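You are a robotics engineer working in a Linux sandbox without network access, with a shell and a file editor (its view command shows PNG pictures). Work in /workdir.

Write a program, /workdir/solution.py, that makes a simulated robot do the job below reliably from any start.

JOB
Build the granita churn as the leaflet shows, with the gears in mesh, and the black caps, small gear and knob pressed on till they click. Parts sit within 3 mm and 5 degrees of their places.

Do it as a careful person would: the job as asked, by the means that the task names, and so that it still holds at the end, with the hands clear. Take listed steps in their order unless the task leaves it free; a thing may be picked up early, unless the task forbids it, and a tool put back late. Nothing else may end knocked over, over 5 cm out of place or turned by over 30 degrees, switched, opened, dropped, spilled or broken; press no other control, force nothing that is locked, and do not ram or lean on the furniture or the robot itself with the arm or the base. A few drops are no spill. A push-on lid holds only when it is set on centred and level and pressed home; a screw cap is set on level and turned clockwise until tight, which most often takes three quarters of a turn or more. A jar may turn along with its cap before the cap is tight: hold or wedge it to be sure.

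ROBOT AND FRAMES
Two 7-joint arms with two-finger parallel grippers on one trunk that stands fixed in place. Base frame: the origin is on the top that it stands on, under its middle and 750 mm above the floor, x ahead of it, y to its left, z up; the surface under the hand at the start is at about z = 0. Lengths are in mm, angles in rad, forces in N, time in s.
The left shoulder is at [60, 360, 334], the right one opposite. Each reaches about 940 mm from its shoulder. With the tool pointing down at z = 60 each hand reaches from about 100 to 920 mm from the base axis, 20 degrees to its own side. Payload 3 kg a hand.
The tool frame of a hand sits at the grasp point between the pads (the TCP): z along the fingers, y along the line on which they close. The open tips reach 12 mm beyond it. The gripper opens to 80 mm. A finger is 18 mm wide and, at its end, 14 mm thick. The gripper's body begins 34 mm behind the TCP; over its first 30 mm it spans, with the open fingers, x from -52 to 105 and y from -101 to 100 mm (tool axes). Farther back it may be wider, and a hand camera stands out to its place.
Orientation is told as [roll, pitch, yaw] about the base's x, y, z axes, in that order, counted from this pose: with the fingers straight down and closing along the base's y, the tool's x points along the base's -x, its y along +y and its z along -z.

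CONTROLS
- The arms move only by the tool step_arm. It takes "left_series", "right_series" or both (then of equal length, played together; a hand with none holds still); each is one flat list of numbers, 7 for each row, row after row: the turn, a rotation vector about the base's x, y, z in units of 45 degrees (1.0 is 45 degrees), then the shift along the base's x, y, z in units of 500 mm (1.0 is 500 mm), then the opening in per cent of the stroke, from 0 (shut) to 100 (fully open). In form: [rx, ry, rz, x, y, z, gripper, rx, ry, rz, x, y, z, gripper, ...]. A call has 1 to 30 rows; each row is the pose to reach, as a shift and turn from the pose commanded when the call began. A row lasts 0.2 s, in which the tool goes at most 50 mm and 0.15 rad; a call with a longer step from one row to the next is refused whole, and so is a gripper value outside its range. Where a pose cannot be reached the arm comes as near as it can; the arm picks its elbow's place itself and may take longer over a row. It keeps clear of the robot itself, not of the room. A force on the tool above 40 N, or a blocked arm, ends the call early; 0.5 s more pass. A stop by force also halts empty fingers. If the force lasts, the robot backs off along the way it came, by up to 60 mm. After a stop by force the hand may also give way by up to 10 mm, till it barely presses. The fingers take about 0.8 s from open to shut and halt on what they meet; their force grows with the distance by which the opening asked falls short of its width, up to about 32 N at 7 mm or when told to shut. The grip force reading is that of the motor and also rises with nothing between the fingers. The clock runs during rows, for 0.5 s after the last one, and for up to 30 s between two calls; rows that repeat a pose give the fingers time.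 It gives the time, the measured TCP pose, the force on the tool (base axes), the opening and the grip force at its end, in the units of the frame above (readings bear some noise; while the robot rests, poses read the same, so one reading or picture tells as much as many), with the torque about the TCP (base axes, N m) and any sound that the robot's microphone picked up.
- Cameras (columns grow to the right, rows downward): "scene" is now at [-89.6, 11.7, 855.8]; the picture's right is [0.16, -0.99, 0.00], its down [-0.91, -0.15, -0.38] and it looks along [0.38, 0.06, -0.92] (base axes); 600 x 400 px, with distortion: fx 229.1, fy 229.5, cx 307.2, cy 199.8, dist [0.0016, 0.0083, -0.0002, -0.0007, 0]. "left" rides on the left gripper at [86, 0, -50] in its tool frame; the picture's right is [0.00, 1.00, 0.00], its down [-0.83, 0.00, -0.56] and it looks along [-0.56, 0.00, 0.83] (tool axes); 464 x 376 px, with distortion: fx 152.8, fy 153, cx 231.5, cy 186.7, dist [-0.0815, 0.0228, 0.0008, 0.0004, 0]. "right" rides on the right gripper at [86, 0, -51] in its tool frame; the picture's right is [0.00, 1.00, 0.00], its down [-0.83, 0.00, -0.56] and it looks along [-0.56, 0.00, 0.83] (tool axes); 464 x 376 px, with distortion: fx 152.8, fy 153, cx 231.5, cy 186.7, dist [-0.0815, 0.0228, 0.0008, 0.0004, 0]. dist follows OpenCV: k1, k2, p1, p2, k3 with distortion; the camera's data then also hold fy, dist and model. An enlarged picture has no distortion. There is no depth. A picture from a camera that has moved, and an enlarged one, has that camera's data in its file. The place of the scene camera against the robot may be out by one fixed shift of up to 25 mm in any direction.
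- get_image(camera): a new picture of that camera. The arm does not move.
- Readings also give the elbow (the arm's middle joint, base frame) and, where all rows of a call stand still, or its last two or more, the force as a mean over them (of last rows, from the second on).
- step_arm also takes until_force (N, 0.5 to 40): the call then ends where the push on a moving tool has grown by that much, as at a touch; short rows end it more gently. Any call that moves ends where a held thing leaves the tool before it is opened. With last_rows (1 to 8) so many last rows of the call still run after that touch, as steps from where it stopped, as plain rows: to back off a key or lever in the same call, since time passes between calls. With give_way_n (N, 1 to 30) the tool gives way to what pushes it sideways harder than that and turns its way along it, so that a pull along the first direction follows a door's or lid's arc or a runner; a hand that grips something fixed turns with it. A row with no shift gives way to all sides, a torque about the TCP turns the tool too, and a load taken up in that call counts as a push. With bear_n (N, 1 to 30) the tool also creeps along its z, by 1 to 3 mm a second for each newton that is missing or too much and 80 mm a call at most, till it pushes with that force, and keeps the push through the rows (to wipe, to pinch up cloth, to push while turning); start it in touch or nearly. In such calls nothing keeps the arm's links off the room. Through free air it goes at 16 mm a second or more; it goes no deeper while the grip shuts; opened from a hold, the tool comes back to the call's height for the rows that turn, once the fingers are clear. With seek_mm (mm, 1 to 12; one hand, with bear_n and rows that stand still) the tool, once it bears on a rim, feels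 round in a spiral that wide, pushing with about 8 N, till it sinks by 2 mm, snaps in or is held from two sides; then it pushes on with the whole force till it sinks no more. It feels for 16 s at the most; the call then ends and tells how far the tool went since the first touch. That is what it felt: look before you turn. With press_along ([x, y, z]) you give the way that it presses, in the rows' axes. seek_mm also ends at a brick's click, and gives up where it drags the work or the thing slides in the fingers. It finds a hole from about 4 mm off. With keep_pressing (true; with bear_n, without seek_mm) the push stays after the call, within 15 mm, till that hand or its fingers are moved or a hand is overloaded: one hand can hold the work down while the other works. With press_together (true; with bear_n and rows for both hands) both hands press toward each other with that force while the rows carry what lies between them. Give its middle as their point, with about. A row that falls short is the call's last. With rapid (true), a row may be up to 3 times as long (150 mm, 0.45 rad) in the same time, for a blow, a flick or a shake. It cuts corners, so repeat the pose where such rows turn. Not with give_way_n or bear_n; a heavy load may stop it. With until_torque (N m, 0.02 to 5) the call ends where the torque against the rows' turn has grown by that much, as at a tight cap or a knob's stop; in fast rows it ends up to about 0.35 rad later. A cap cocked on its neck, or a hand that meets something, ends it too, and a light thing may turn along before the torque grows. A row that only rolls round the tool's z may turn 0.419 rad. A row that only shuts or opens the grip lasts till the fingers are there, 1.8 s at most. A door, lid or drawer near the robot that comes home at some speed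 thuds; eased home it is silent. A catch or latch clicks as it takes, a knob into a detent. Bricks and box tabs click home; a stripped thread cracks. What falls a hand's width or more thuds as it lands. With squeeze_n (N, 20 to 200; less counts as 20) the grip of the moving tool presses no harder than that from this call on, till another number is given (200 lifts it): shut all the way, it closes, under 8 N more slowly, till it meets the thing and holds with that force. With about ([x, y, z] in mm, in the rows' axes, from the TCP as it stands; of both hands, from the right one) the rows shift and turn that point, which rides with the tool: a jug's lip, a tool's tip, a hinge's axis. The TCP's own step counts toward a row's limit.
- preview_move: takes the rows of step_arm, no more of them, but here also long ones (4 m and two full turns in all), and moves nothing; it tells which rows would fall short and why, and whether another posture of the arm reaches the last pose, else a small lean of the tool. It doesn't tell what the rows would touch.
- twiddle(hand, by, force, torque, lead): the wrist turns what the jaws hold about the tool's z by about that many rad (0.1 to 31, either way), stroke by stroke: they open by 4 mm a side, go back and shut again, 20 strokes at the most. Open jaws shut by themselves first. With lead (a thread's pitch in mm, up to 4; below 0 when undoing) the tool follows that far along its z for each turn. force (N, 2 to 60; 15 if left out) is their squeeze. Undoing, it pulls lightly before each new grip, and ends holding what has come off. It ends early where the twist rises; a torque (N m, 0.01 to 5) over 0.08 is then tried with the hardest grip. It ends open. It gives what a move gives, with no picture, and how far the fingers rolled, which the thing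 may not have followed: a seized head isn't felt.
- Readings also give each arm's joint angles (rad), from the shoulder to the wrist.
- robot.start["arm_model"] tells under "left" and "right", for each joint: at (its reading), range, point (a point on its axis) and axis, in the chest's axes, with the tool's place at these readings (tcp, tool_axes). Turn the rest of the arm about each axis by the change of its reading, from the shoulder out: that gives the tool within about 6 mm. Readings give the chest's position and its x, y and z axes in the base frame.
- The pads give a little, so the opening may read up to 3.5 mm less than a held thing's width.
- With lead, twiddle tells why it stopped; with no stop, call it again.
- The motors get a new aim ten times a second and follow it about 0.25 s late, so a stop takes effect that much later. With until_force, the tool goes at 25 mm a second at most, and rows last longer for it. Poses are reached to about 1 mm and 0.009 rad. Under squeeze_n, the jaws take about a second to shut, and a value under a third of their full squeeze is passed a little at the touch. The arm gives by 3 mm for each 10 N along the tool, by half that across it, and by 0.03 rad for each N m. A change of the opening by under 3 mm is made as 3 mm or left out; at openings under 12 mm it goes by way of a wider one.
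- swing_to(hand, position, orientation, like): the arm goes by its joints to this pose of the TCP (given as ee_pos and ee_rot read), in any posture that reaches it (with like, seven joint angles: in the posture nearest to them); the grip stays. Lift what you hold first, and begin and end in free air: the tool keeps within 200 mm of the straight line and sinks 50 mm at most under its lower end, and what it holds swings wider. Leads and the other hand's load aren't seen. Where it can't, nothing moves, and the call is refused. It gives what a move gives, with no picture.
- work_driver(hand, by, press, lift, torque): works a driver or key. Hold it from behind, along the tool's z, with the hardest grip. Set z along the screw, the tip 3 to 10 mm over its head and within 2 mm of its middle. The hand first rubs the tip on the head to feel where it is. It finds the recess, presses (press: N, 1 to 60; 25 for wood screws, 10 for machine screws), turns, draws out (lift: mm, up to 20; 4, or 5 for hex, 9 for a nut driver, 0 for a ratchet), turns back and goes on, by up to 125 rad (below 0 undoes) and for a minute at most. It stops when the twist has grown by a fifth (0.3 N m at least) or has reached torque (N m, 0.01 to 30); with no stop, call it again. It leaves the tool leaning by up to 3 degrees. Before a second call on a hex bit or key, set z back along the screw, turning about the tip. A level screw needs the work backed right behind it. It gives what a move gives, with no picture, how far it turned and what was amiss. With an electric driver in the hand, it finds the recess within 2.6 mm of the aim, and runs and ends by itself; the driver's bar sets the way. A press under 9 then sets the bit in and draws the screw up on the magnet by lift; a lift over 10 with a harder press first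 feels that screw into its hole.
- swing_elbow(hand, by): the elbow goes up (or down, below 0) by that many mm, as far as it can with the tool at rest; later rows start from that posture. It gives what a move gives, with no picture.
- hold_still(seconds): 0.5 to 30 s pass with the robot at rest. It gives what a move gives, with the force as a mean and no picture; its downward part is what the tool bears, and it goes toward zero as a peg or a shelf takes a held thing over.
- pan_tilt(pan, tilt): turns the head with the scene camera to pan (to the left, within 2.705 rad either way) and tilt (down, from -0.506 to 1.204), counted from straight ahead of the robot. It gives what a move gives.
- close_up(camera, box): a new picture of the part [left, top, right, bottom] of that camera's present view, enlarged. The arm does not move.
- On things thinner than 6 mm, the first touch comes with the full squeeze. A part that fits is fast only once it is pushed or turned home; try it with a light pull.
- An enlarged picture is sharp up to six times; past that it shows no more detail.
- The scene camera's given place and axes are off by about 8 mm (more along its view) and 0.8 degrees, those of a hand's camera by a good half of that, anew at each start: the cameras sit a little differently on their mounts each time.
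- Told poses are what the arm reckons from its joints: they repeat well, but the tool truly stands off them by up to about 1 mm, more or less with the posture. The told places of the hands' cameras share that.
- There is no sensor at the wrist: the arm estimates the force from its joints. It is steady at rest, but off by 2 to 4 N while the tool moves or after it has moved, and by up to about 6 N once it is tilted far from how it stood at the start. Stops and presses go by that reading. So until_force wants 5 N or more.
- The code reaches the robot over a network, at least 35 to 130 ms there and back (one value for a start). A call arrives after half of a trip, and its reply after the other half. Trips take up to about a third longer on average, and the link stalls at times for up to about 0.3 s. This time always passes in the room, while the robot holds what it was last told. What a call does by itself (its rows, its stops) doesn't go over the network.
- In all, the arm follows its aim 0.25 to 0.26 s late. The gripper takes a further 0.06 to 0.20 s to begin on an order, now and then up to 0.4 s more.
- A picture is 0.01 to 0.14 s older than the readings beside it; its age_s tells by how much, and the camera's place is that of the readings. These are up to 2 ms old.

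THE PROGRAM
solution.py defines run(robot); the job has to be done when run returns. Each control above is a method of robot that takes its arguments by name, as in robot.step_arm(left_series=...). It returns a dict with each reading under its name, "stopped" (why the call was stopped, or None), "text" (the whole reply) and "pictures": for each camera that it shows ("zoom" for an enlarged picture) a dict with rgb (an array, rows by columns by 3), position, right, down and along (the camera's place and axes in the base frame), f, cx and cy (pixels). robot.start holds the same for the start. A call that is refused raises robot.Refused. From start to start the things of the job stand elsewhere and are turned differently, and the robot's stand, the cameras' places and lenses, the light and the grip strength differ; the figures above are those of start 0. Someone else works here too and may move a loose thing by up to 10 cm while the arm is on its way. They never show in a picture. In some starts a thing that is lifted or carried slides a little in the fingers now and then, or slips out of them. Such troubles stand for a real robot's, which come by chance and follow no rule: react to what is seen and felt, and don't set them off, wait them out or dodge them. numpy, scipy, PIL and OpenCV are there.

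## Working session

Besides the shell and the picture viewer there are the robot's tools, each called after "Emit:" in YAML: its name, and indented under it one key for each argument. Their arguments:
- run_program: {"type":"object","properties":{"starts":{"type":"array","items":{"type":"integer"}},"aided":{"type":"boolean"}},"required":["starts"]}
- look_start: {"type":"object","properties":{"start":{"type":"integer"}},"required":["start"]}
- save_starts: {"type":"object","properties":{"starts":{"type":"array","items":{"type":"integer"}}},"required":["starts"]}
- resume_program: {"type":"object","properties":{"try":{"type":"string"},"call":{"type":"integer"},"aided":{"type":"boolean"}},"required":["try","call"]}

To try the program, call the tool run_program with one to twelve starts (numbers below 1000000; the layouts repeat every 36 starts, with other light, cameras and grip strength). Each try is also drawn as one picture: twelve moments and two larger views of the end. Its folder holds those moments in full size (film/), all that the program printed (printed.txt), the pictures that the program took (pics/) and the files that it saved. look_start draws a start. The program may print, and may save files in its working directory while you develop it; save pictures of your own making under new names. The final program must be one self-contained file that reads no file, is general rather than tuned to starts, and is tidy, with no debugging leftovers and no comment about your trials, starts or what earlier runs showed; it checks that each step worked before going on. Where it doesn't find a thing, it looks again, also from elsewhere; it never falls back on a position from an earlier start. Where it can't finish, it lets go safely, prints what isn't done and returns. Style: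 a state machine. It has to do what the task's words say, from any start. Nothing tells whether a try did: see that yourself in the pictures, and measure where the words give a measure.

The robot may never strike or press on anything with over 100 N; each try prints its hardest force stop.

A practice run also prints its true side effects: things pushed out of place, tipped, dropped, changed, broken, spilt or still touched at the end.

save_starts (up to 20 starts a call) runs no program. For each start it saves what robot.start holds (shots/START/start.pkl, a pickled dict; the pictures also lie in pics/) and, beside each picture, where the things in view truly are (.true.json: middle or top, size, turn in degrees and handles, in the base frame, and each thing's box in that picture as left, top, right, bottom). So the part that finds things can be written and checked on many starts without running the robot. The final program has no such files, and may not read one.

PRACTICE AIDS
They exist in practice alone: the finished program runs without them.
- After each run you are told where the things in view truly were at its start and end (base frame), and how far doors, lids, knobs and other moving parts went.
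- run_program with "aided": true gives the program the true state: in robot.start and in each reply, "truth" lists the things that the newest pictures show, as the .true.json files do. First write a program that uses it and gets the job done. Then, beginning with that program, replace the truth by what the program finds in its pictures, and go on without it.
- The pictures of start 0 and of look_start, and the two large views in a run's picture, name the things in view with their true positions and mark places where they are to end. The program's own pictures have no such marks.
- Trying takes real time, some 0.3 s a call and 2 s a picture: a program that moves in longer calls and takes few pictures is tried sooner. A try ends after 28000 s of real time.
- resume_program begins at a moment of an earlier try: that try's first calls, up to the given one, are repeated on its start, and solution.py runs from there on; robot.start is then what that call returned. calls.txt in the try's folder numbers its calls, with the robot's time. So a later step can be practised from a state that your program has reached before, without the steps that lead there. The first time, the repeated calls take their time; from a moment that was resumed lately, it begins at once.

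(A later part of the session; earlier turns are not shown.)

```bash
cd /workdir && wc -l src/*.py && ls dev runs | head -80
```

```text
  101 src/a_geom.py
  149 src/b_shape.py
  177 src/c_parts.py
  269 src/d_fit.py
  203 src/e_arm.py
  171 src/f_hand.py
  200 src/g_kit.py
  158 src/h_survey.py
  647 src/i_churn.py
 2075 total
dev:
__pycache__
data.py
debug.py
ex.py
k0.py
lay.py
lg.sh
lib.py
m2.py
m3.py
m_parts.py
m_stand.py
mont.py
mounts0.pkl
off.py
resume.txt
show.py
stub.py
sub.py
t_fk.py
x0.py

runs:
003_start0
004_start0
005_start0
006_start0
007_start0
007_start10
007_start2
007_start6
008_start0
009_start0
010_start0
011_start0
012_start0
013_start0
014_start0
015_start0
016_start0
017_start0
018_start0
019_start0
020_start0
021_start6
022_start0
023_start0
024_start0
025_start1
025_start2
```

```bash
cd /workdir && cat src/a_geom.py src/b_shape.py src/c_parts.py
```

```text
"""Builds the granita churn of the leaflet with a two-armed robot.

The program is a state machine (class Churn, at the end of the file). It rests on
  - shapes of the parts and of the hand, which serve both for seeing and for keeping clear,
  - an edge fitter that finds a shape's pose in calibrated pictures,
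  - a survey that maps the bench and proposes where each part lies,
  - an arm model that chooses postures and ways between them.
Lengths are in mm, angles in rad; a pose is a 4 x 4 matrix.
"""
import collections
import functools
import itertools

import cv2
import numpy as np
from scipy import ndimage
from scipy.sparse.csgraph import dijkstra
from scipy.spatial import ConvexHull, cKDTree
from scipy.spatial.transform import Rotation

# ---------------------------------------------------------------- poses

PI = np.pi
X, Y, Z = np.eye(3)
POINTING_DOWN = np.diag([-1.0, 1.0, -1.0, 1.0])


def shift(x=0.0, y=0.0, z=0.0):
    pose = np.eye(4)
    pose[:3, 3] = x, y, z
    return pose


def turn(rotvec):
    pose = np.eye(4)
    pose[:3, :3] = cv2.Rodrigues(np.asarray(rotvec, float))[0]
    return pose


def standing(x, y, z=0.0, yaw=0.0):
    return shift(x, y, z) @ turn(Z * yaw)


def inverse(pose):
    back = np.eye(4)
    back[:3, :3] = pose[:3, :3].T
    back[:3, 3] = -pose[:3, :3].T @ pose[:3, 3]
    return back


def carry(pose, points):
    return np.asarray(points, float) @ pose[:3, :3].T + pose[:3, 3]


def tool_at(x, y, z, heading=0.0, lean=0.0):
    """A tool pose; the camera looks along `heading`, and a positive `lean` lifts the camera's side."""
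    return standing(x, y, z, heading) @ turn(Y * lean) @ POINTING_DOWN


def origin(pose):
    return pose[:3, 3].copy()


def yaw_of(pose):
    return np.arctan2(pose[1, 0], pose[0, 0])


def tilt_of(pose):
    return np.arccos(np.clip(pose[2, 2], -1, 1))


def wrap(angle, period=2 * PI):
    return (angle + period / 2) % period - period / 2


def norm(vectors):
    return np.linalg.norm(vectors, axis=-1)


def unit(vectors):
    return vectors / np.maximum(norm(vectors), 1e-9)[..., None]


def rotvec_between(start, end):
    """The turn, about the base's axes, that takes one pose's axes to the other's."""
    return Rotation.from_matrix(end[:3, :3] @ start[:3, :3].T).as_rotvec()


def nudged(pose, step):
    """The pose shifted by step[:3] and turned by step[3:], both in its own axes."""
    return pose @ shift(*step[:3]) @ turn(step[3:])


def raised(pose, height):
    return shift(z=height) @ pose


def circle(count, phase=0.0):
    angles = phase + np.arange(count) * 2 * PI / count
    return np.stack([np.cos(angles), np.sin(angles), np.zeros(count)], 1)


# ---------------------------------------------------------------- shapes

class Shape:
    """A rigid thing: rods and rings give its edges in a picture, convex solids give its bulk.

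    Its `paint` holds for the solids that are added before bare() is called.
    """

    def __init__(self, paint=None):
        self.rods, self.rings, self.solids = [], [], []
        self.paint, self.painted = paint, np.inf

    def bare(self):
        self.painted = len(self.solids)

    def moved(self, pose):
        """The same shape, told in another frame."""
        shape, axes = Shape(self.paint), pose[:3, :3]
        shape.painted = self.painted
        shape.rods = [(carry(pose, a), carry(pose, b), *radii) for a, b, *radii in self.rods]
        shape.rings = [(carry(pose, centre), radius, axes @ own) for centre, radius, own in self.rings]
        shape.solids = [(normals @ axes.T, offsets + normals @ axes.T @ origin(pose)) for normals, offsets in self.solids]
        return shape

    def rod(self, a, b, radius_a=0.0, radius_b=None):
        """A cone's two outlines; with no radius, a crease."""
        self.rods.append((np.array(a, float), np.array(b, float), radius_a,
                          radius_a if radius_b is None else radius_b))

    def path(self, corners):
        for a, b in zip(corners, corners[1:]):
            self.rod(a, b)

    def ring(self, centre, radius):
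        self.rings.append((np.array(centre, float), radius, np.eye(3)))

    def block(self, low, high, pose=np.eye(4)):
        normals = np.vstack([np.eye(3), -np.eye(3)]) @ pose[:3, :3].T
        offsets = np.r_[np.maximum(low, high), -np.minimum(low, high)]
        self.solids.append((normals, offsets + normals @ origin(pose)))

    def hull(self, corners):
        planes = np.unique(ConvexHull(corners).equations.round(5), axis=0)
        self.solids.append((planes[:, :3], -planes[:, 3]))

    def rounded_block(self, low, high, radius):
        """A block with rounded edges, and its outline."""
        low, high = np.minimum(low, high) + radius, np.maximum(low, high) - radius
        corners = np.array(list(itertools.product(*zip(low, high))))
        for a, b in itertools.combinations(corners, 2):
            if np.count_nonzero(a != b) == 1:
                self.rod(a, b, radius)
        normals = unit(np.array([n for n in itertools.product((-1.0, 0, 1), repeat=3) if any(n)]))
        self.solids.append((normals, (normals @ corners.T).max(1) + 0.92 * radius))

    def cone(self, x, y, radius_a, z_a, radius_b, z_b):
        around = circle(20)
        normals = np.vstack([unit(around * (z_b - z_a) + Z * (radius_a - radius_b)), Z, -Z])
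        rim = np.array([x, y, z_a]) + around * radius_a * 0.987
        self.solids.append((normals, np.r_[(normals[:-2] * rim).sum(1), z_b, -z_a]))

    def turned(self, profile, x=0.0, y=0.0, plain=()):
        """A body of revolution from (radius, z) pairs, bottom first; `plain` pairs show no crease."""
        for index, (radius, z) in enumerate(profile):
            if index not in plain:
                self.ring((x, y, z), radius)
        for (radius_a, z_a), (radius_b, z_b) in zip(profile, profile[1:]):
            if z_b > z_a:
                self.rod((x, y, z_a), (x, y, z_b), radius_a, radius_b)
                self.cone(x, y, radius_a, z_a, radius_b, z_b)

    def edges(self, eye, spacing):
        """Points on the edges as seen from `eye`, hidden or not, and the edges' directions."""
        points, directions = [np.zeros((0, 3))], [np.zeros((0, 3))]
        for a, b, radius_a, radius_b in self.rods:
            length = np.linalg.norm(b - a)
            lines = [(a, b)] if radius_a == radius_b == 0 else outlines(a, b, radius_a, radius_b, eye)
            count = max(1, round(length / spacing))
            for start, end in lines:
                points.append(start + np.outer((np.arange(count) + 0.5) / count, end - start))
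                directions.append(np.tile(unit(end - start), (count, 1)))
        for centre, radius, axes in self.rings:
            around = circle(max(8, round(2 * PI * radius / spacing)), 0.1) @ axes.T
            points.append(centre + radius * around)
            directions.append(np.cross(axes[:, 2], around))
        return np.vstack(points), np.vstack(directions)

    def hits(self, points, eye, margin):
        """For each solid, grown by `margin`: the share of the way from `eye` to each point at which it is met."""
        rays, shares = points - eye, []
        for normals, offsets in self.solids:
            speed = normals @ rays.T
            when = (offsets + margin - normals @ eye)[:, None] / np.where(np.abs(speed) < 1e-9, 1e-9, speed)
            enter = np.where(speed < 0, when, 0).max(0)
            leave = np.where(speed >= 0, when, np.inf).min(0)
            shares.append(np.where((0 < enter) & (enter < leave), enter, np.inf))
        return np.array(shares).reshape(len(self.solids), len(points))

    def hides(self, points, eye, margin=-0.15):
        return (self.hits(points, eye, margin) < 1).any(0)

    def shows_paint(self, points, eye):
        """Whether the line of sight through each point first meets a painted solid."""
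        shares = self.hits(points, eye, 0.0)
        return np.isfinite(shares.min(0)) & (shares.argmin(0) < self.painted)

    def skin(self):
        """Points all over the shape's surface, a few millimetres apart."""
        eyes = 1e4 * np.vstack([np.eye(3), -np.eye(3)]) + 1.0
        outline = np.vstack([self.edges(eye, 3.0)[0] for eye in eyes[:2]])
        low, high = outline.min(0), outline.max(0)
        points = [outline]
        for axis, eye in zip(itertools.cycle(range(3)), eyes):
            spans = [[low[i]] if i == axis else np.arange(low[i] + 1, high[i], 5.0) for i in range(3)]
            grid = np.stack(np.meshgrid(*spans), -1).reshape(-1, 3)
            share = self.hits(grid, eye, 0.0).min(0)
            met = np.isfinite(share)
            points.append(eye + (grid[met] - eye) * share[met, None])
        return thinned(np.vstack(points), 3.0)

    def distance(self, points):
        """A lower bound of each point's distance from the shape; below 0 inside it."""
        return np.min([(points @ normals.T - offsets).max(-1) for normals, offsets in self.solids], 0)


def thinned(points, cell):
    return points[np.unique(np.round(points / cell).astype(int), axis=0, return_index=True)[1]]


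def as_balls(points, radius):
    return np.c_[points, np.full(len(points), radius)]


def outlines(a, b, radius_a, radius_b, eye):
    """The two lines along which a cone is seen edge-on."""
    length = np.linalg.norm(b - a)
    axis = (b - a) / length
    height = (eye - a) @ axis
    across = eye - a - height * axis
    cosine = (radius_a + (radius_b - radius_a) * height / length) / max(np.linalg.norm(across), 1e-9)
    if abs(cosine) >= 1:
        return []
    across = unit(across)
    sideways = np.cross(axis, across) * np.sqrt(1 - cosine ** 2)
    return [(a + radius_a * out, b + radius_b * out)
            for out in (across * cosine + sideways, across * cosine - sideways)]


# ---------------------------------------------------------------- the kit and the hand
# Each part's frame has its origin in the middle of its foot, with z up as it is built in.

ANY = (-999, 999)
# Hue (degrees), saturation and lightness are counted against the bench's wood (see View.colours);
# `tint` is the way in which View.tones change at an edge, from whatever lies around to this paint.
Paint = collections.namedtuple('Paint', 'hue saturation lightness tint')
TEAL = Paint((197, 222), (0.25, 9), ANY, (0, -1, -0.2))
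BLUE = Paint((222, 255), (0.45, 9), ANY, (0, -0.5, -1))
YELLOW = Paint((72, 95), (0.85, 9), ANY, (0.3, 0, 1))
ORANGE = Paint((42, 71), (0.85, 9), ANY, (0, 1, 0.3))
RED = Paint((5, 42), (0.55, 9), ANY, (0, 1, 0))
BLACK = Paint(ANY, (-1, 0.42), (-9, -0.4), (-1, 0, 0))
WHITE = Paint(ANY, (-1, 0.22), (-0.1, 9), None)
GREY = Paint(ANY, (-1, 0.3), ANY, None)
WOOD = Paint((50, 78), (0.38, 0.76), ANY, None)

QUARTERS = [turn(Z * k * PI / 2) for k in range(4)]

POST_X, AXLE_X, CRANK_RADIUS = 85.0, 36.9, 15.8
FLOOR_Z, SLOT_Y, BRIDGE_Z, BRIDGE_THICKNESS, GEAR_THICKNESS = 12.0, 56.2, 140.5, 9.0, 12.0
CRANK_TO_TOOTH = np.radians(1.8)


def stand_shape():
    """The posts lie along x; the yellow badge faces -y."""
    shape = Shape(TEAL)
    for pose in QUARTERS:
        for rim in ([(74, -68, 85), (74, 68, 85)], [(66.9, -67, 85), (66.9, 67, 85)]):
            shape.path(carry(pose, rim))
        shape.rod(*carry(pose, [(70, 70, 2), (70, 70, 83)]), 4.0)
        shape.block((66.9, -72, 0), (74, 72, 85), pose)
    shape.block((-67, -67, 0), (67, 67, FLOOR_Z))
    for side in (1, -1):
        shape.rounded_block((side * 72, -11.7, 46), (side * 95.3, 11.7, 83.4), 2.0)
    shape.bare()
    for pose in QUARTERS:
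        shape.block((34, 34, 0), (66.9, 66.9, 84), pose)
    for side in (1, -1):
        shape.turned([(6.5, 84), (6.5, BRIDGE_Z), (4, BRIDGE_Z), (4, 161), (2.8, 163)], side * POST_X, plain=(0, 3))
    return shape


def pack_shape():
    shape = Shape(BLUE)
    shape.rounded_block((-33.05, -10.05, 0), (33.05, 10.05, 94.1), 3.0)
    return shape


def can_shape():
    shape = Shape(GREY)
    for z, radius in ((0, 42), (105, 42), (105, 39.9)):
        shape.ring((0, 0, z), radius)
    shape.rod((0, 0, 0), (0, 0, 105), 42)
    shape.cone(0, 0, 42, 0, 42, 3)
    for angle in np.arange(18) * PI / 9:
        shape.block((39.9, -7.2, 0), (41.3, 7.2, 105), turn(Z * angle))
    return shape


def paddle_shape():
    shape = Shape(GREY)
    shape.turned([(5, 77.7), (5, 134.6), (4, 134.6), (4, 147.2), (2.8, 149)], plain=(0, 3))
    shape.cone(0, 0, 5, 0, 5, 77.7)
    for pose in QUARTERS:
        shape.block((0, -1.5, 0), (37.3, 1.5, 77.7), pose)
        for y in (1.5, -1.5):
            shape.path(carry(pose, [(6, y, 77.7), (37.3, y, 77.7), (37.3, y, 4)]))
            shape.path(carry(pose, [(6, y, 0), (34, y, 0)]))
    return shape


def lid_shape():
    shape = Shape(WHITE)
    shape.turned([(44, 7), (44, 10.3), (14, 10.3), (14, 27)])
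    shape.ring((0, 0, 27), 5.6)
    shape.ring((0, 0, 0), 37)
    shape.cone(0, 0, 37, 0, 39.3, 7)
    return shape


def bridge_shape():
    """The axle of the large gear stands on +x."""
    shape, top = Shape(TEAL), BRIDGE_THICKNESS
    shape.rounded_block((-99.2, -15.05, 0), (99.2, 15.05, top - 0.2), 0.0)
    shape.bare()
    for x, radius in ((0, 5.8), (POST_X, 4.5), (-POST_X, 4.5)):
        shape.ring((x, 0, top - 0.2), radius)
    shape.turned([(8.05, top - 0.2), (8.05, top + 0.9), (4, top + 0.9), (4, 23.5), (2.8, 25.3)], AXLE_X, plain=(0, 3))
    return shape


def cap_shape():
    shape = Shape(BLACK)
    shape.turned([(10, 0), (10, 16), (8, 18)])
    return shape


def add_teeth(shape, count, root, tip, half, phase=0.0):
    for angle in phase + np.arange(count) * 2 * PI / count:
        pose, top = turn(Z * angle), GEAR_THICKNESS - 0.9
        shape.path(carry(pose, [(tip, 0, 0.9), (tip, 0, top)]))
        for side in (1, -1):
            shape.path(carry(pose, [(root + 0.5, side * half, top), (tip, side * 0.3, top)]))
        flank = [(root - 1, half), (root + 0.5, half), (tip, 0.3)]
        shape.hull(carry(pose, [(x, side * y, z) for x, y in flank for side in (1, -1) for z in (0.9, top)]))


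def small_gear_shape():
    """A tooth points along x."""
    shape = Shape(ORANGE)
    shape.turned([(9.65, 0), (9.65, GEAR_THICKNESS)], plain=(0, 1))
    shape.turned([(8.5, GEAR_THICKNESS), (8.5, 20.5), (7, 22)], plain=(0,))
    add_teeth(shape, 12, 9.65, 13.7, 1.4)
    return shape


def large_gear_shape():
    """The crank pin stands on +x."""
    shape = Shape(YELLOW)
    shape.turned([(21.65, 0), (21.65, GEAR_THICKNESS)], plain=(0,))
    shape.ring((0, 0, GEAR_THICKNESS), 4.4)
    add_teeth(shape, 24, 21.65, 25.7, 1.1, CRANK_TO_TOOTH)
    shape.bare()
    shape.turned([(3, GEAR_THICKNESS), (3, 24), (2, 25.6)], CRANK_RADIUS, plain=(1,))
    return shape


def knob_shape():
    """The bore is in the narrow end, at the origin."""
    shape = Shape(RED)
    shape.turned([(8.5, 0), (8.4, 14.5), (9.5, 28.5), (6.2, 33)], plain=(1, 2))
    return shape


def trunk_shape(shoulders):
    """The camera's mast and the arms' feet."""
    shape = Shape()
    shape.turned([(45, 0), (45, 85)])
    shape.rounded_block((-92, -27, 83), (74, 27, 107), 0.0)
    shape.rod((0, 0, 105), (-140, 0, 800), 16)
    for x, y, _ in shoulders:
        shape.turned([(73, 0), (60, 140), (62, 260)], x, y)
        shape.rounded_block((x - 150, y - 92, 0), (x - 12, y + 92, 25), 0.0)
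        shape.rounded_block((x - 140, y - 72, 25), (x - 20, y + 72, 80), 0.0)
    return shape


@functools.cache
def hand_shape(gap):
    """The gripper with its camera, in the tool's frame."""
    shape = Shape()
    for side in (1, -1):
        for sections in ([(9, 0, 14.5, 11.7), (9.5, 0, 17, -7)],
                         [(9.5, 8, 17, -7), (10.5, 10, 26, -25), (10.5, 10, 26.5, -36)]):
            shape.hull([(x, side * (gap / 2 + y), z) for half, inner, outer, z in sections
                        for x in (half, -half) for y in (inner, outer)])
    body = [(14, 92, -34.5), (19, 101, -50), (20, 104, -101), (32, 35, -101)]
    shape.hull([(a * x, b * y, z) for x, y, z in body for a in (1, -1) for b in (1, -1)])
    shape.block((-52, -17, -88), (-20, 17, -44))
    for half, section in ((16, [(92, -47), (109, -72), (90, -86), (73, -61)]),
                          (12, [(25, -102), (25, -88), (82, -66), (85, -80)])):
        shape.hull([(x, y, z) for x, z in section for y in (half, -half)])
    shape.cone(0, 0, 48, -240, 46, -101)
    return shape


@functools.cache
def hand_corners(gap):
    """The points of the gripper that can come nearest to the bench."""
    corners = [(x, side * (gap / 2 + y), 11.7) for x in (9, -9) for y in (0, 14.5) for side in (1, -1)]
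    corners += [(x, y, z) for x, half, z in ((14, 92, -34.5), (-14, 92, -34.5), (19, 101, -50), (-19, 101, -50),
                                             (-52, 17, -44), (-52, 17, -88), (92, 16, -47), (109, 16, -72))
                for y in (half, -half)]
    return np.vstack([corners, circle(12) * 47 - Z * 101])
```

```bash
cd /workdir && cat src/d_fit.py src/e_arm.py
```

```text
# ---------------------------------------------------------------- pictures and the edge fitter

def camera_pose(picture):
    pose = np.eye(4)
    axes = np.stack([picture['right'], picture['down'], picture['along']], 1)
    pose[:3, :3] = Rotation.from_matrix(axes).as_matrix()
    pose[:3, 3] = picture['position']
    return pose


def sample(image, pixels):
    """The image's values at (column, row) positions of any array shape."""
    flat = np.asarray(pixels, np.float32).reshape(-1, 2)
    padded = np.zeros((-(-len(flat) // 512) * 512, 2), np.float32)
    padded[:len(flat)] = flat
    values = cv2.remap(image, padded.reshape(-1, 512, 2), None, cv2.INTER_LINEAR,
                       borderMode=cv2.BORDER_REPLICATE)
    return values.reshape((-1,) + image.shape[2:])[:len(flat)].reshape(np.shape(pixels)[:-1] + image.shape[2:])


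def tones_of(rgb, floor):
    """Lightness and two colour differences, all as logarithms so that shade hardly alters the colour."""
    red, green, blue = np.moveaxis(np.log(rgb.astype(np.float32) + floor), 2, 0)
    return np.dstack([(red + green + blue) / 3, 1.2 * (red - green), 0.6 * (red + green) - 1.2 * blue])


def wood_tone(tones, guess=(0.24, 0.5), spread=0.3):
    """The median tone of the pixels whose colour is near the guess; None if there are few."""
    pixels = tones[::4, ::4].reshape(-1, 3)
    for width in (spread, 0.1):
        near = pixels[norm(pixels[:, 1:] - guess) < width]
        if len(near) < 0.04 * len(pixels):
            return None
        tone = np.median(near, 0)
        guess = tone[1:]
    return tone


def window(values, limits, soft):
    return np.clip(np.minimum(values - limits[0], limits[1] - values) / soft + 0.5, 0, 1)


class View:
    """A picture without distortion, with its camera's pose and the (shape, pose) pairs in its way."""

    def __init__(self, picture, pose, blockers=(), wood=None):
        self.rgb, self.f = np.ascontiguousarray(picture['rgb']), picture['f']
        self.centre = np.array([picture['cx'], picture['cy']], float)
        self.pose, self.blockers = pose, list(blockers)
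        self.size = np.array(self.rgb.shape[1::-1])
        if picture.get('dist') is not None:
            given = np.array([[self.f, 0, self.centre[0]], [0, picture['fy'], self.centre[1]], [0, 0, 1]])
            self.rgb = cv2.undistort(self.rgb, given, np.asarray(picture['dist'], float), None, self.matrix())
        self.tones, self.wood = tones_of(self.rgb, 20), wood
        self.blurs, self.likenesses = {}, {}

    def colours(self):
        """Hue and saturation, with the wood as white balance, and lightness against the wood nearby."""
        tones = tones_of(cv2.GaussianBlur(self.rgb.astype(np.float32), (0, 0), 0.8), 8)
        wood = wood_tone(tones) if self.wood is None else wood_tone(tones, self.wood[1:], 0.12)
        if wood is not None:
            self.wood = wood
        elif self.wood is None:
            self.wood = np.array([np.median(tones[..., 0]), 0.24, 0.5])
        light, a, b = np.moveaxis(tones - self.wood.astype(np.float32), 2, 0)
        wooden = (np.hypot(a, b) < 0.12).astype(np.float32)
        nearby = cv2.blur(light * wooden, (61, 61)) / (cv2.blur(wooden, (61, 61)) + 0.03)
        return np.degrees(np.arctan2(b + 0.52, a + 0.26)) % 360, np.hypot(a + 0.26, b + 0.52), light - nearby

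    def open(self):
        """Which pixels show the room, and not a blocker or the picture's blank rim."""
        pixels = np.stack(np.meshgrid(*[np.arange(1.5, extent, 4) for extent in self.size]), -1)
        shown = self.shows(origin(self.pose) + 200 * self.rays(pixels.reshape(-1, 2)), 4.0).reshape(pixels.shape[:2])
        shown = np.kron(shown, np.ones((4, 4), bool))[:self.size[1], :self.size[0]]
        return shown & ndimage.binary_erosion(self.rgb.any(2), iterations=2)

    def likeness(self, paint):
        """0 to 1 for each pixel: how much it looks like the paint."""
        if paint not in self.likenesses:
            shares = [window(*each) for each in zip(self.colours, paint, (8, 0.14, 0.25))]
            self.likenesses[paint] = np.prod(shares, 0).astype(np.float32)
        return self.likenesses[paint]

    def matrix(self):
        return np.array([[self.f, 0, self.centre[0]], [0, self.f, self.centre[1]], [0, 0, 1]])

    def project(self, points):
        local = (np.asarray(points, float) - self.pose[:3, 3]) @ self.pose[:3, :3]
        return self.centre + self.f * local[..., :2] / np.maximum(local[..., 2:], 1.0)

    def contains(self, pixels, border=3):
        return ((pixels >= border) & (pixels <= self.size - 1 - border)).all(-1)

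    def rays(self, pixels):
        flat = (np.asarray(pixels, float) - self.centre) / self.f
        return np.concatenate([flat, np.ones_like(flat[..., :1])], -1) @ self.pose[:3, :3].T

    def on_level(self, pixels, z):
        """Where the pixels' rays meet the level z."""
        rays = self.rays(pixels)
        return origin(self.pose) + rays * (z - self.pose[2, 3]) / np.minimum(rays[..., 2:], -1e-3)

    def pixel_size(self, point):
        return max((point - origin(self.pose)) @ self.pose[:3, 2], 20.0) / self.f

    def blurred(self, sigma):
        sigma = round(sigma, 1)
        if sigma not in self.blurs:
            self.blurs[sigma] = cv2.GaussianBlur(self.tones, (0, 0), sigma)
        return self.blurs[sigma]

    def shows(self, points, margin=1.5):
        """Which points (base frame) lie in the picture with no blocker before them."""
        shown = self.contains(self.project(points))
        for shape, pose in self.blockers:
            back = inverse(pose)
            shown[shown] = ~shape.hides(carry(back, points[shown]), carry(back, origin(self.pose)), margin)
        return shown


def edge_normals(shape, pose, view, points, directions):
    """The edges' normals in the picture, and the change of tone to be expected along each."""
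    pixels = view.project(carry(pose, points))
    normals = unit(view.project(carry(pose, points + 0.1 * directions)) - pixels)[:, ::-1] * (1, -1)
    if shape.paint.tint is None:
        return normals, np.zeros((len(points), 3))
    back, step = inverse(pose), np.clip(0.7 / view.pixel_size(origin(pose)), 1, 4) * normals
    sides = carry(back, origin(view.pose) + view.rays(np.vstack([pixels + step, pixels - step])))
    ahead, behind = shape.shows_paint(sides, carry(back, origin(view.pose))).reshape(2, -1).astype(float)
    return normals, np.outer(ahead - behind, unit(np.array(shape.paint.tint, float)))


def visible_edges(shape, pose, view, spacing=5.0):
    """The shape's edge points (own frame) that the view should show, with what edge_normals() tells."""
    eye = carry(inverse(pose), origin(view.pose))
    points, directions = shape.edges(eye, spacing * view.pixel_size(origin(pose)))
    keep = view.shows(carry(pose, points))
    keep[keep] = ~shape.hides(points[keep], eye)
    if not keep.any():
        return points[keep], np.zeros((0, 2)), np.zeros((0, 3))
    return (points[keep], *edge_normals(shape, pose, view, points[keep], directions[keep]))


def edge_count(shape, pose, views):
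    return sum(len(visible_edges(shape, pose, view)[0]) for view in views)


def edge_strength(change, expected):
    """0 to 1: how much a change of tone looks like an edge; one of the wrong sense counts little."""
    size = norm(change)
    sense = (change * expected).sum(-1) / np.maximum(size, 1e-6)
    return size / (size + 0.05) * np.clip(0.8 + 2 * sense, 0.1, 1)


def nearest_edges(view, pixels, normals, expected, reach):
    """For each pixel, the offset along its normal to the likeliest edge, and that edge's strength."""
    blur = max(0.7, reach / 6)
    offsets = np.arange(-reach - blur, reach + 1.2 * blur, blur / 2)
    lines = pixels[:, None] + offsets[:, None] * normals[:, None]
    along = normals[:, None, ::-1] * (1, -1)
    profile = np.mean([sample(view.blurred(blur), lines + side * along) for side in (-1.5, 0, 1.5)], 0)
    change = profile[:, 2:] - profile[:, :-2]
    slope = norm(change)
    before, here, after = slope[:, :-2], slope[:, 1:-1], slope[:, 2:]
    places = offsets[2:-2] + blur / 4 * (after - before) / np.maximum(2 * here - before - after, 1e-9)
    peaks = (here > before) & (here >= after) & (here > 0.01)
    strength = peaks * edge_strength(change[:, 1:-1], expected[:, None])
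    best = (strength * np.exp(-np.minimum((1.5 * places / reach) ** 2, 20))).argmax(1)
    rows = np.arange(len(pixels))
    return places[rows, best] * (strength[rows, best] > 0), strength[rows, best]


def best_step(shape, pose, views, steps, blur):
    """The pose after the one of `steps` (as for nudged) that lays its edges best on the views'."""
    steps = np.asarray(steps, float)
    turns = Rotation.from_rotvec(steps[:, 3:]).as_matrix()
    score = np.zeros(len(steps))
    for view in views:
        points, normals, expected = visible_edges(shape, pose, view, 4.0)
        every = slice(None, None, len(points) // 160 + 1)
        points, normals, expected = points[every], normals[every], expected[every]
        if len(points):
            pixels = view.project(carry(pose, points @ turns.transpose(0, 2, 1) + steps[:, None, :3]))
            image = view.blurred(blur)
            change = sample(image, pixels + normals * blur / 2) - sample(image, pixels - normals * blur / 2)
            score += (edge_strength(change, expected) * view.contains(pixels)).mean(1)
    return nudged(pose, steps[score.argmax()])


def search(shape, pose, views, span, pitch=3.0):
    """Tries all poses within `span` (as for nudged) of the given one, about `pitch` pixels apart."""
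    size = np.mean([view.pixel_size(origin(pose)) for view in views])
    extent = norm(shape.edges(Z * 1e3, 10.0)[0][:, :2]).max()
    scale = np.r_[np.ones(3), np.full(3, extent)] / size
    while np.prod(2 * np.ceil(span * scale / pitch) + 1) > 4000:
        pitch *= 1.15
    axes = [np.linspace(-out, out, 2 * int(np.ceil(out * each / pitch)) + 1) for out, each in zip(span, scale)]
    pose = best_step(shape, pose, views, list(itertools.product(*axes)), 0.6 * pitch)
    return search(shape, pose, views, (np.asarray(span) > 0) * pitch / scale) if pitch > 4.5 else pose


def pixel_slopes(view, pose, points, normals):
    """How far each edge point moves along its normal for a small nudge of the shape, and of the camera."""
    to_camera = inverse(view.pose) @ pose
    local = carry(to_camera, points)
    pull = view.f / local[:, 2:] * np.c_[normals, -(normals * local[:, :2]).sum(1) / local[:, 2]]
    own = pull @ to_camera[:3, :3]
    return np.hstack([own, np.cross(points, own), -pull, -np.cross(local, pull)])


def fit(shape, pose, views, freedom, reaches=(8, 5, 3, 2, 2), camera_freedom=np.zeros(6)):
    """Refines a pose on the views' edges; `freedom` is how far it may be out, as for nudged().

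    With `camera_freedom` the views' own poses are refined too, all by the same nudge.
    Returns the pose and the share of the shape's edges that the pictures bear out.
    """
    freedom = np.r_[freedom, camera_freedom].astype(float)
    free = np.flatnonzero(freedom)
    total, support = np.zeros(12), 0.0
    for reach in reaches:
        rows, misses, weights = [], [], []
        for view in views:
            points, normals, expected = visible_edges(shape, pose, view)
            if len(points):
                offsets, strength = nearest_edges(view, view.project(carry(pose, points)), normals, expected, reach)
                rows.append(pixel_slopes(view, pose, points, normals)[:, free])
                misses.append(offsets)
                weights.append(strength)
        if sum(map(len, misses)) < 12:
            return pose, 0.0
        rows, misses, weights = np.vstack(rows), np.concatenate(misses), np.concatenate(weights)
        prior = 4.0 / freedom[free] ** 2
        step = np.zeros(len(free))
        for width in reach * np.array([0.6, 0.4, 0.3, 0.25, 0.25]):
            trust = weights / (1 + ((misses - rows @ step) / width) ** 2) ** 2
            step = np.linalg.solve(rows.T * trust @ rows + np.diag(prior),
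                                   rows.T * trust @ misses - prior * total[free])
        support = np.mean((weights > 0.2) & (np.abs(misses - rows @ step) < 1.2))
        change = np.zeros(12)
        change[free] = step
        pose, total = nudged(pose, change[:6]), total + change
        for view in views:
            view.pose = nudged(view.pose, change[6:])
    return pose, float(support)


def evidence(shape, pose, view):
    """How far a view bears a pose out: by the edges, by the paint, and how much of the shape it shows."""
    points, normals, expected = visible_edges(shape, pose, view)
    if len(points) < 8:
        return 0.0, 0.0, 0.0
    offsets, strength = nearest_edges(view, view.project(carry(pose, points)), normals, expected, 3)
    support = np.mean((strength > 0.2) * np.clip(2 - np.abs(offsets) / 0.9, 0, 1))
    outline = view.project(carry(pose, shape.skin))
    low, high = outline.min(0), outline.max(0)
    pitch = (high - low).max() / 22
    pixels = np.stack(np.meshgrid(*[np.arange(a - 3 * pitch, b + 3 * pitch, pitch) for a, b in zip(low, high)]), -1)
    back, eye = inverse(pose), origin(view.pose)
    depth = view.pixel_size(carry(pose, shape.skin.mean(0))) * view.f
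    sights = (eye + view.rays(pixels) * depth).reshape(-1, 3)
    inside = shape.shows_paint(carry(back, sights), carry(back, eye)).reshape(pixels.shape[:2])
    around = ndimage.binary_dilation(inside, iterations=3) & ~ndimage.binary_dilation(inside)
    shown = view.shows(sights).reshape(inside.shape)
    like = sample(view.likeness(shape.paint), pixels)
    inner, outer = [like[mask & shown].sum() / max((mask & shown).sum(), 1) for mask in (inside, around)]
    return float(support), float(inner - 0.7 * outer), (inside & shown).sum() / max(inside.sum(), 1)

# ---------------------------------------------------------------- the arms' geometry

UPPER_ARM, FOREARM, WRIST = np.array([82.5, 0, 316]), np.array([-82.5, 0, 384]), np.array([-88.0, 0, 207])
MAST_BALLS = np.array([(21 - 0.2 * z, 0, z, 22) for z in range(120, 800, 30)] + [(-110, 0, 850, 80)], float)
# Balls (x, y, z, radius) around each link of the right arm, in that link's frame.
LINK_BALLS = [np.array(balls, float) for balls in (
    [(0, 0, 110, 62), (0, 0, 190, 62), (30, 0, 265, 62), (82.5, 50, 316, 62), (82.5, -50, 316, 62)],
    [(-70, 0, 60, 62), (-82.5, 0, 130, 60), (-82.5, 0, 195, 58)],
    [(0, 55, -130, 45), (0, 75, -65, 42), (0, 60, 0, 60)],
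    [(0, 0, 0, 56), (-88, 0, -35, 50), (-88, 0, 20, 50), (-88, 0, 75, 48)],
    [(0, y, -68, 40) for y in (-70, -25, 25, 70)] + [(90, 0, -68, 26), (-40, 0, -65, 28),
                                                     (0, 45, -12, 26), (0, -45, -12, 26), (0, 0, -10, 24)])]
UPPER_BALLS, HAND_BALLS = len(LINK_BALLS[0]), len(LINK_BALLS[-1])


def about_z(angles):
    cos, sin, zero = np.cos(angles), np.sin(angles), np.zeros_like(angles)
    return np.stack([cos, -sin, zero, sin, cos, zero, zero, zero, zero + 1], -1).reshape(zero.shape + (3, 3))


def about_y(angles):
    cos, sin, zero = np.cos(angles), np.sin(angles), np.zeros_like(angles)
    return np.stack([cos, zero, sin, zero, zero + 1, zero, -sin, zero, cos], -1).reshape(zero.shape + (3, 3))


def ball_gaps(balls, others):
    """The least gap between each set of `balls` and the `others`."""
    apart = norm(balls[..., None, :3] - others[:, :3]) - balls[..., None, 3] - others[:, 3]
    return apart.min((-2, -1))


class Arm:
    """Kinematics of one arm; the left one is the mirror image of the right."""

    def __init__(self, model, chest):
        self.side = np.sign(model['axis'][0][2])
        self.signs = np.where(np.arange(7) % 2, 1.0, self.side)
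        self.shoulder = np.add(model['point'][0], chest)
        self.limits = np.array(model['range'])
        x, y, top = self.shoulder
        self.column = np.array([(x, y, z, 66) for z in np.arange(40, top - 30, 50)]
                               + [(x, y, top, 90), (x - 80, y, 45, 85)])

    def links(self, joints):
        """The (origin, axes) of the upper arm, elbow, forearm, wrist and tool."""
        q = np.moveaxis(np.asarray(joints, float) * self.signs, -1, 0)
        upper = about_z(q[0]) @ about_y(q[1]) @ about_z(q[2])
        lower = upper @ about_y(q[3])
        fore = lower @ about_z(q[4])
        hand = fore @ about_y(q[5])
        elbow = self.shoulder + upper @ UPPER_ARM
        wrist = elbow + lower @ FOREARM
        return [(self.shoulder + 0 * elbow, upper), (elbow, lower), (wrist, fore), (wrist, hand),
                (wrist + hand @ WRIST, hand @ about_z(q[6]))]

    def tool(self, joints):
        pose = np.eye(4)
        pose[:3, 3], pose[:3, :3] = self.links(joints)[-1]
        return pose

    def balls(self, joints, load=np.zeros((0, 4))):
        """Balls around the moving links, and around the `load` (tool frame), for each posture."""
        sets = []
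        mirrored = [balls * (1, self.side, 1, 1) for balls in LINK_BALLS]
        for (place, axes), balls in zip(self.links(joints), mirrored[:-1] + [np.vstack([load, mirrored[-1]])]):
            centres = place[..., None, :] + balls[:, :3] @ np.swapaxes(axes, -1, -2)
            sets.append(np.concatenate([centres, np.broadcast_to(balls[:, 3:], centres.shape[:-1] + (1,))], -1))
        return np.concatenate(sets, -2)

    def postures(self, pose, count=200):
        """The ways to reach a pose with the elbow more or less up, out of `count` angles of the last joint."""
        last = np.linspace(*self.limits[6], count + 2)[1:-1] * self.side
        hand = pose[:3, :3] @ about_z(-last)
        wrist = origin(pose) - self.shoulder - hand @ WRIST
        in_hand = np.einsum('nji,nj->ni', hand, wrist)
        a, b = norm(UPPER_ARM), norm(FOREARM)
        branches = []
        with np.errstate(invalid='ignore'):
            bend = (np.arccos(((wrist ** 2).sum(1) - a * a - b * b) / (2 * a * b))
                    + np.arctan2(UPPER_ARM[0], UPPER_ARM[2]) - np.arctan2(FOREARM[0], FOREARM[2]))
            in_lower = about_y(-bend) @ UPPER_ARM + FOREARM
            spread = np.arccos(in_lower[:, 2] / np.hypot(in_hand[:, 0], in_hand[:, 2]))
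            for flip in (1, -1):
                nod = wrap(flip * spread - np.arctan2(in_hand[:, 0], in_hand[:, 2]) - 1.3) + 1.3
                in_fore = np.einsum('nij,nj->ni', about_y(nod), in_hand)
                twist = wrap(np.arctan2(0 * bend, in_lower[:, 0]) - np.arctan2(in_fore[:, 1], in_fore[:, 0]))
                upper = hand @ about_y(-nod) @ about_z(-twist) @ about_y(-bend)
                for lean in (1, -1):
                    branches.append(np.stack([np.arctan2(lean * upper[:, 1, 2], lean * upper[:, 0, 2]),
                                              lean * np.arccos(np.clip(upper[:, 2, 2], -1, 1)),
                                              np.arctan2(lean * upper[:, 2, 1], -lean * upper[:, 2, 0]),
                                              bend, twist, nod, last], 1))
            joints = np.vstack(branches) * self.signs
            return joints[(self.slack(joints) > 0.03).all(1) & (np.abs(joints[:, 2]) < 1.4)]

    def slack(self, joints):
        """How far each joint is from its stops; a stretched elbow counts as at a stop."""
        low = np.where(np.arange(7) == 3, 0.62, self.limits[:, 0])
        return np.minimum(joints - low, self.limits[:, 1] - joints)


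class Trunk:
    """The robot's fixed parts, and the fence that its own guard draws around each arm's foot."""

    def __init__(self, shoulders):
        self.shape, self.axes = trunk_shape(shoulders), np.array(shoulders)[:, :2]
        fences = [(x, y, z) + 104 * circle(120) for x, y in self.axes for z in range(4, 200, 5)]
        self.balls = np.vstack([as_balls(self.shape.skin, 4.0), as_balls(np.vstack(fences), 0.0)])


class Room:
    """What an arm has to keep clear of: small balls on things, the bench, the walls and the rest of the robot."""

    def __init__(self, things, walls, trunk, robot_balls):
        self.things = np.vstack([things, trunk.balls])
        self.walls, self.trunk, self.robot_balls = np.array(walls), trunk, robot_balls
        self.tree = cKDTree(self.things[:, :3], balanced_tree=False)

    def around_hand(self, pose, gap):
        """The room left around the gripper; the fingertips may come close to the bench."""
        corners = carry(pose, hand_corners(round(gap)))
        if corners[:8, 2].min() < 0.8:
            return -1.0
        room = min(30.0, corners[8:, 2].min(), (self.walls - corners[:, :2]).min())
        near = self.things[self.tree.query_ball_point(carry(pose, Z * -55), 150)]
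        local = carry(inverse(pose), near[:, :3])
        close = (np.abs(local[:, 0] - 28) < 115) & (local[:, 2] < 42)
        return (hand_shape(round(gap)).distance(local[close]) - near[close, 3]).min(initial=room)

    def around_points(self, points):
        apart, index = self.tree.query(points, eps=0.08, distance_upper_bound=130)
        return apart - self.things[np.minimum(index, len(self.things) - 1), 3]

    def around_arm(self, arm, joints, load=np.zeros((0, 4)), with_hand=True):
        """The room left around the arm in each posture."""
        balls = arm.balls(joints, load)
        tested = balls if with_hand else balls[..., :-HAND_BALLS - len(load), :]
        room = np.min([self.around_points(tested[..., :3]), tested[..., 2], (self.walls - tested[..., :2]).min(-1)], 0)
        return np.min([(room - tested[..., 3]).min(-1), ball_gaps(tested, self.robot_balls),
                       ball_gaps(balls[..., UPPER_BALLS + 1:, :], arm.column) + 8], 0)

    def around_trunk(self, points):
        return self.trunk.shape.distance(points).min()

    def best_posture(self, arm, poses, bound=np.inf):
        """The cost of the best way through `poses`, and its posture at the first; None if none is within `bound`."""
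        chain = []
        for pose in reversed(poses):
            options = arm.postures(pose)
            if not len(options):
                return None
            chain.insert(0, options[norm(chain[0][:, None] - options).argmin(1)] if chain else options)
        joints = np.stack(chain, 1)
        joints = joints[np.abs(np.diff(joints, axis=1)).max((1, 2), initial=0) < 0.9]
        cost = (joints ** 2 @ (0.04, 0, 0.5, 0, 0.15, 0, 0)).max(1)
        cost += 6 * np.maximum(0.25 - arm.slack(joints), 0).sum(2).max(1)
        order = cost.argsort()[:min(40, (cost < bound).sum())]
        if not len(order):
            return None
        room = self.around_arm(arm, joints[order], with_hand=False).min(1)
        cost = np.where(room > 12, cost[order] + np.maximum(60 - room, 0) / 25, np.inf)
        return (cost.min(), joints[order[cost.argmin()], 0]) if cost.min() < bound else None

    def waypoints(self, arm, start, goal, load):
        """Clear postures scattered around the straight way between two, with the hand hardly more tilted."""
        dice, count = np.random.default_rng(0), 1500
        shares = np.clip(dice.uniform(-0.3, 1.3, (count, 1)), 0, 1)
        scatter = dice.normal(size=(count, 7)) * dice.uniform(0.08, 0.6, (count, 1))
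        scatter[:, 5] = 0.3 * scatter[:, 5] - scatter[:, 1] - scatter[:, 3]
        joints = np.vstack([start, goal, start + shares * (goal - start) + scatter * (1, 0.8, 0.6, 0.8, 0.4, 1, 1)])
        tilts = np.arccos(-arm.links(joints)[-1][1][:, 2, 2].clip(-1, 1))
        joints = joints[2:][(tilts[2:] < tilts[:2].max() + 0.45) & (arm.slack(joints[2:]) > 0.08).all(1)]
        return joints[self.around_arm(arm, joints, load) > 35][:130]

    def routes(self, arm, start, goal, load):
        """Yields clear ways between two postures as lists of postures, the shorter ones first."""
        ends = self.around_arm(arm, np.array([start, goal]), load)

        @functools.cache
        def clear(a, b):
            joints = np.linspace(nodes[a], nodes[b], 2 + int(np.abs(nodes[b] - nodes[a]).max() / 0.04))
            needed = np.min([np.full(len(joints), 25.0)] + [room - 4 + 25 * np.abs(joints - end)[:, :6].max(1)
                                                            for end, room in zip((start, goal), ends)], 0)
            return (self.around_arm(arm, joints, load) > needed).all()

        nodes = np.array([start, goal])
        if clear(0, 1):
            yield [goal]
        nodes = np.vstack([nodes, self.waypoints(arm, start, goal, load)])
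        lengths = norm((nodes[:, None] - nodes) * (1, 1, 0.7, 0.8, 0.5, 0.5, 0.3)) + 0.3
        lengths[0, 1] = np.inf
        for _ in range(900):
            before, way = dijkstra(lengths, indices=0, return_predecessors=True)[1], [1]
            while way[0] > 0:
                way.insert(0, before[way[0]])
            if way[0] < 0:
                return
            legs = list(zip(way, way[1:]))
            blocked = next((leg for leg in legs[:1] + legs[:0:-1] if not clear(*sorted(leg))), None)
            if blocked is None:
                yield list(nodes[way[1:]])
            lengths[blocked or legs[0]] = np.inf
```

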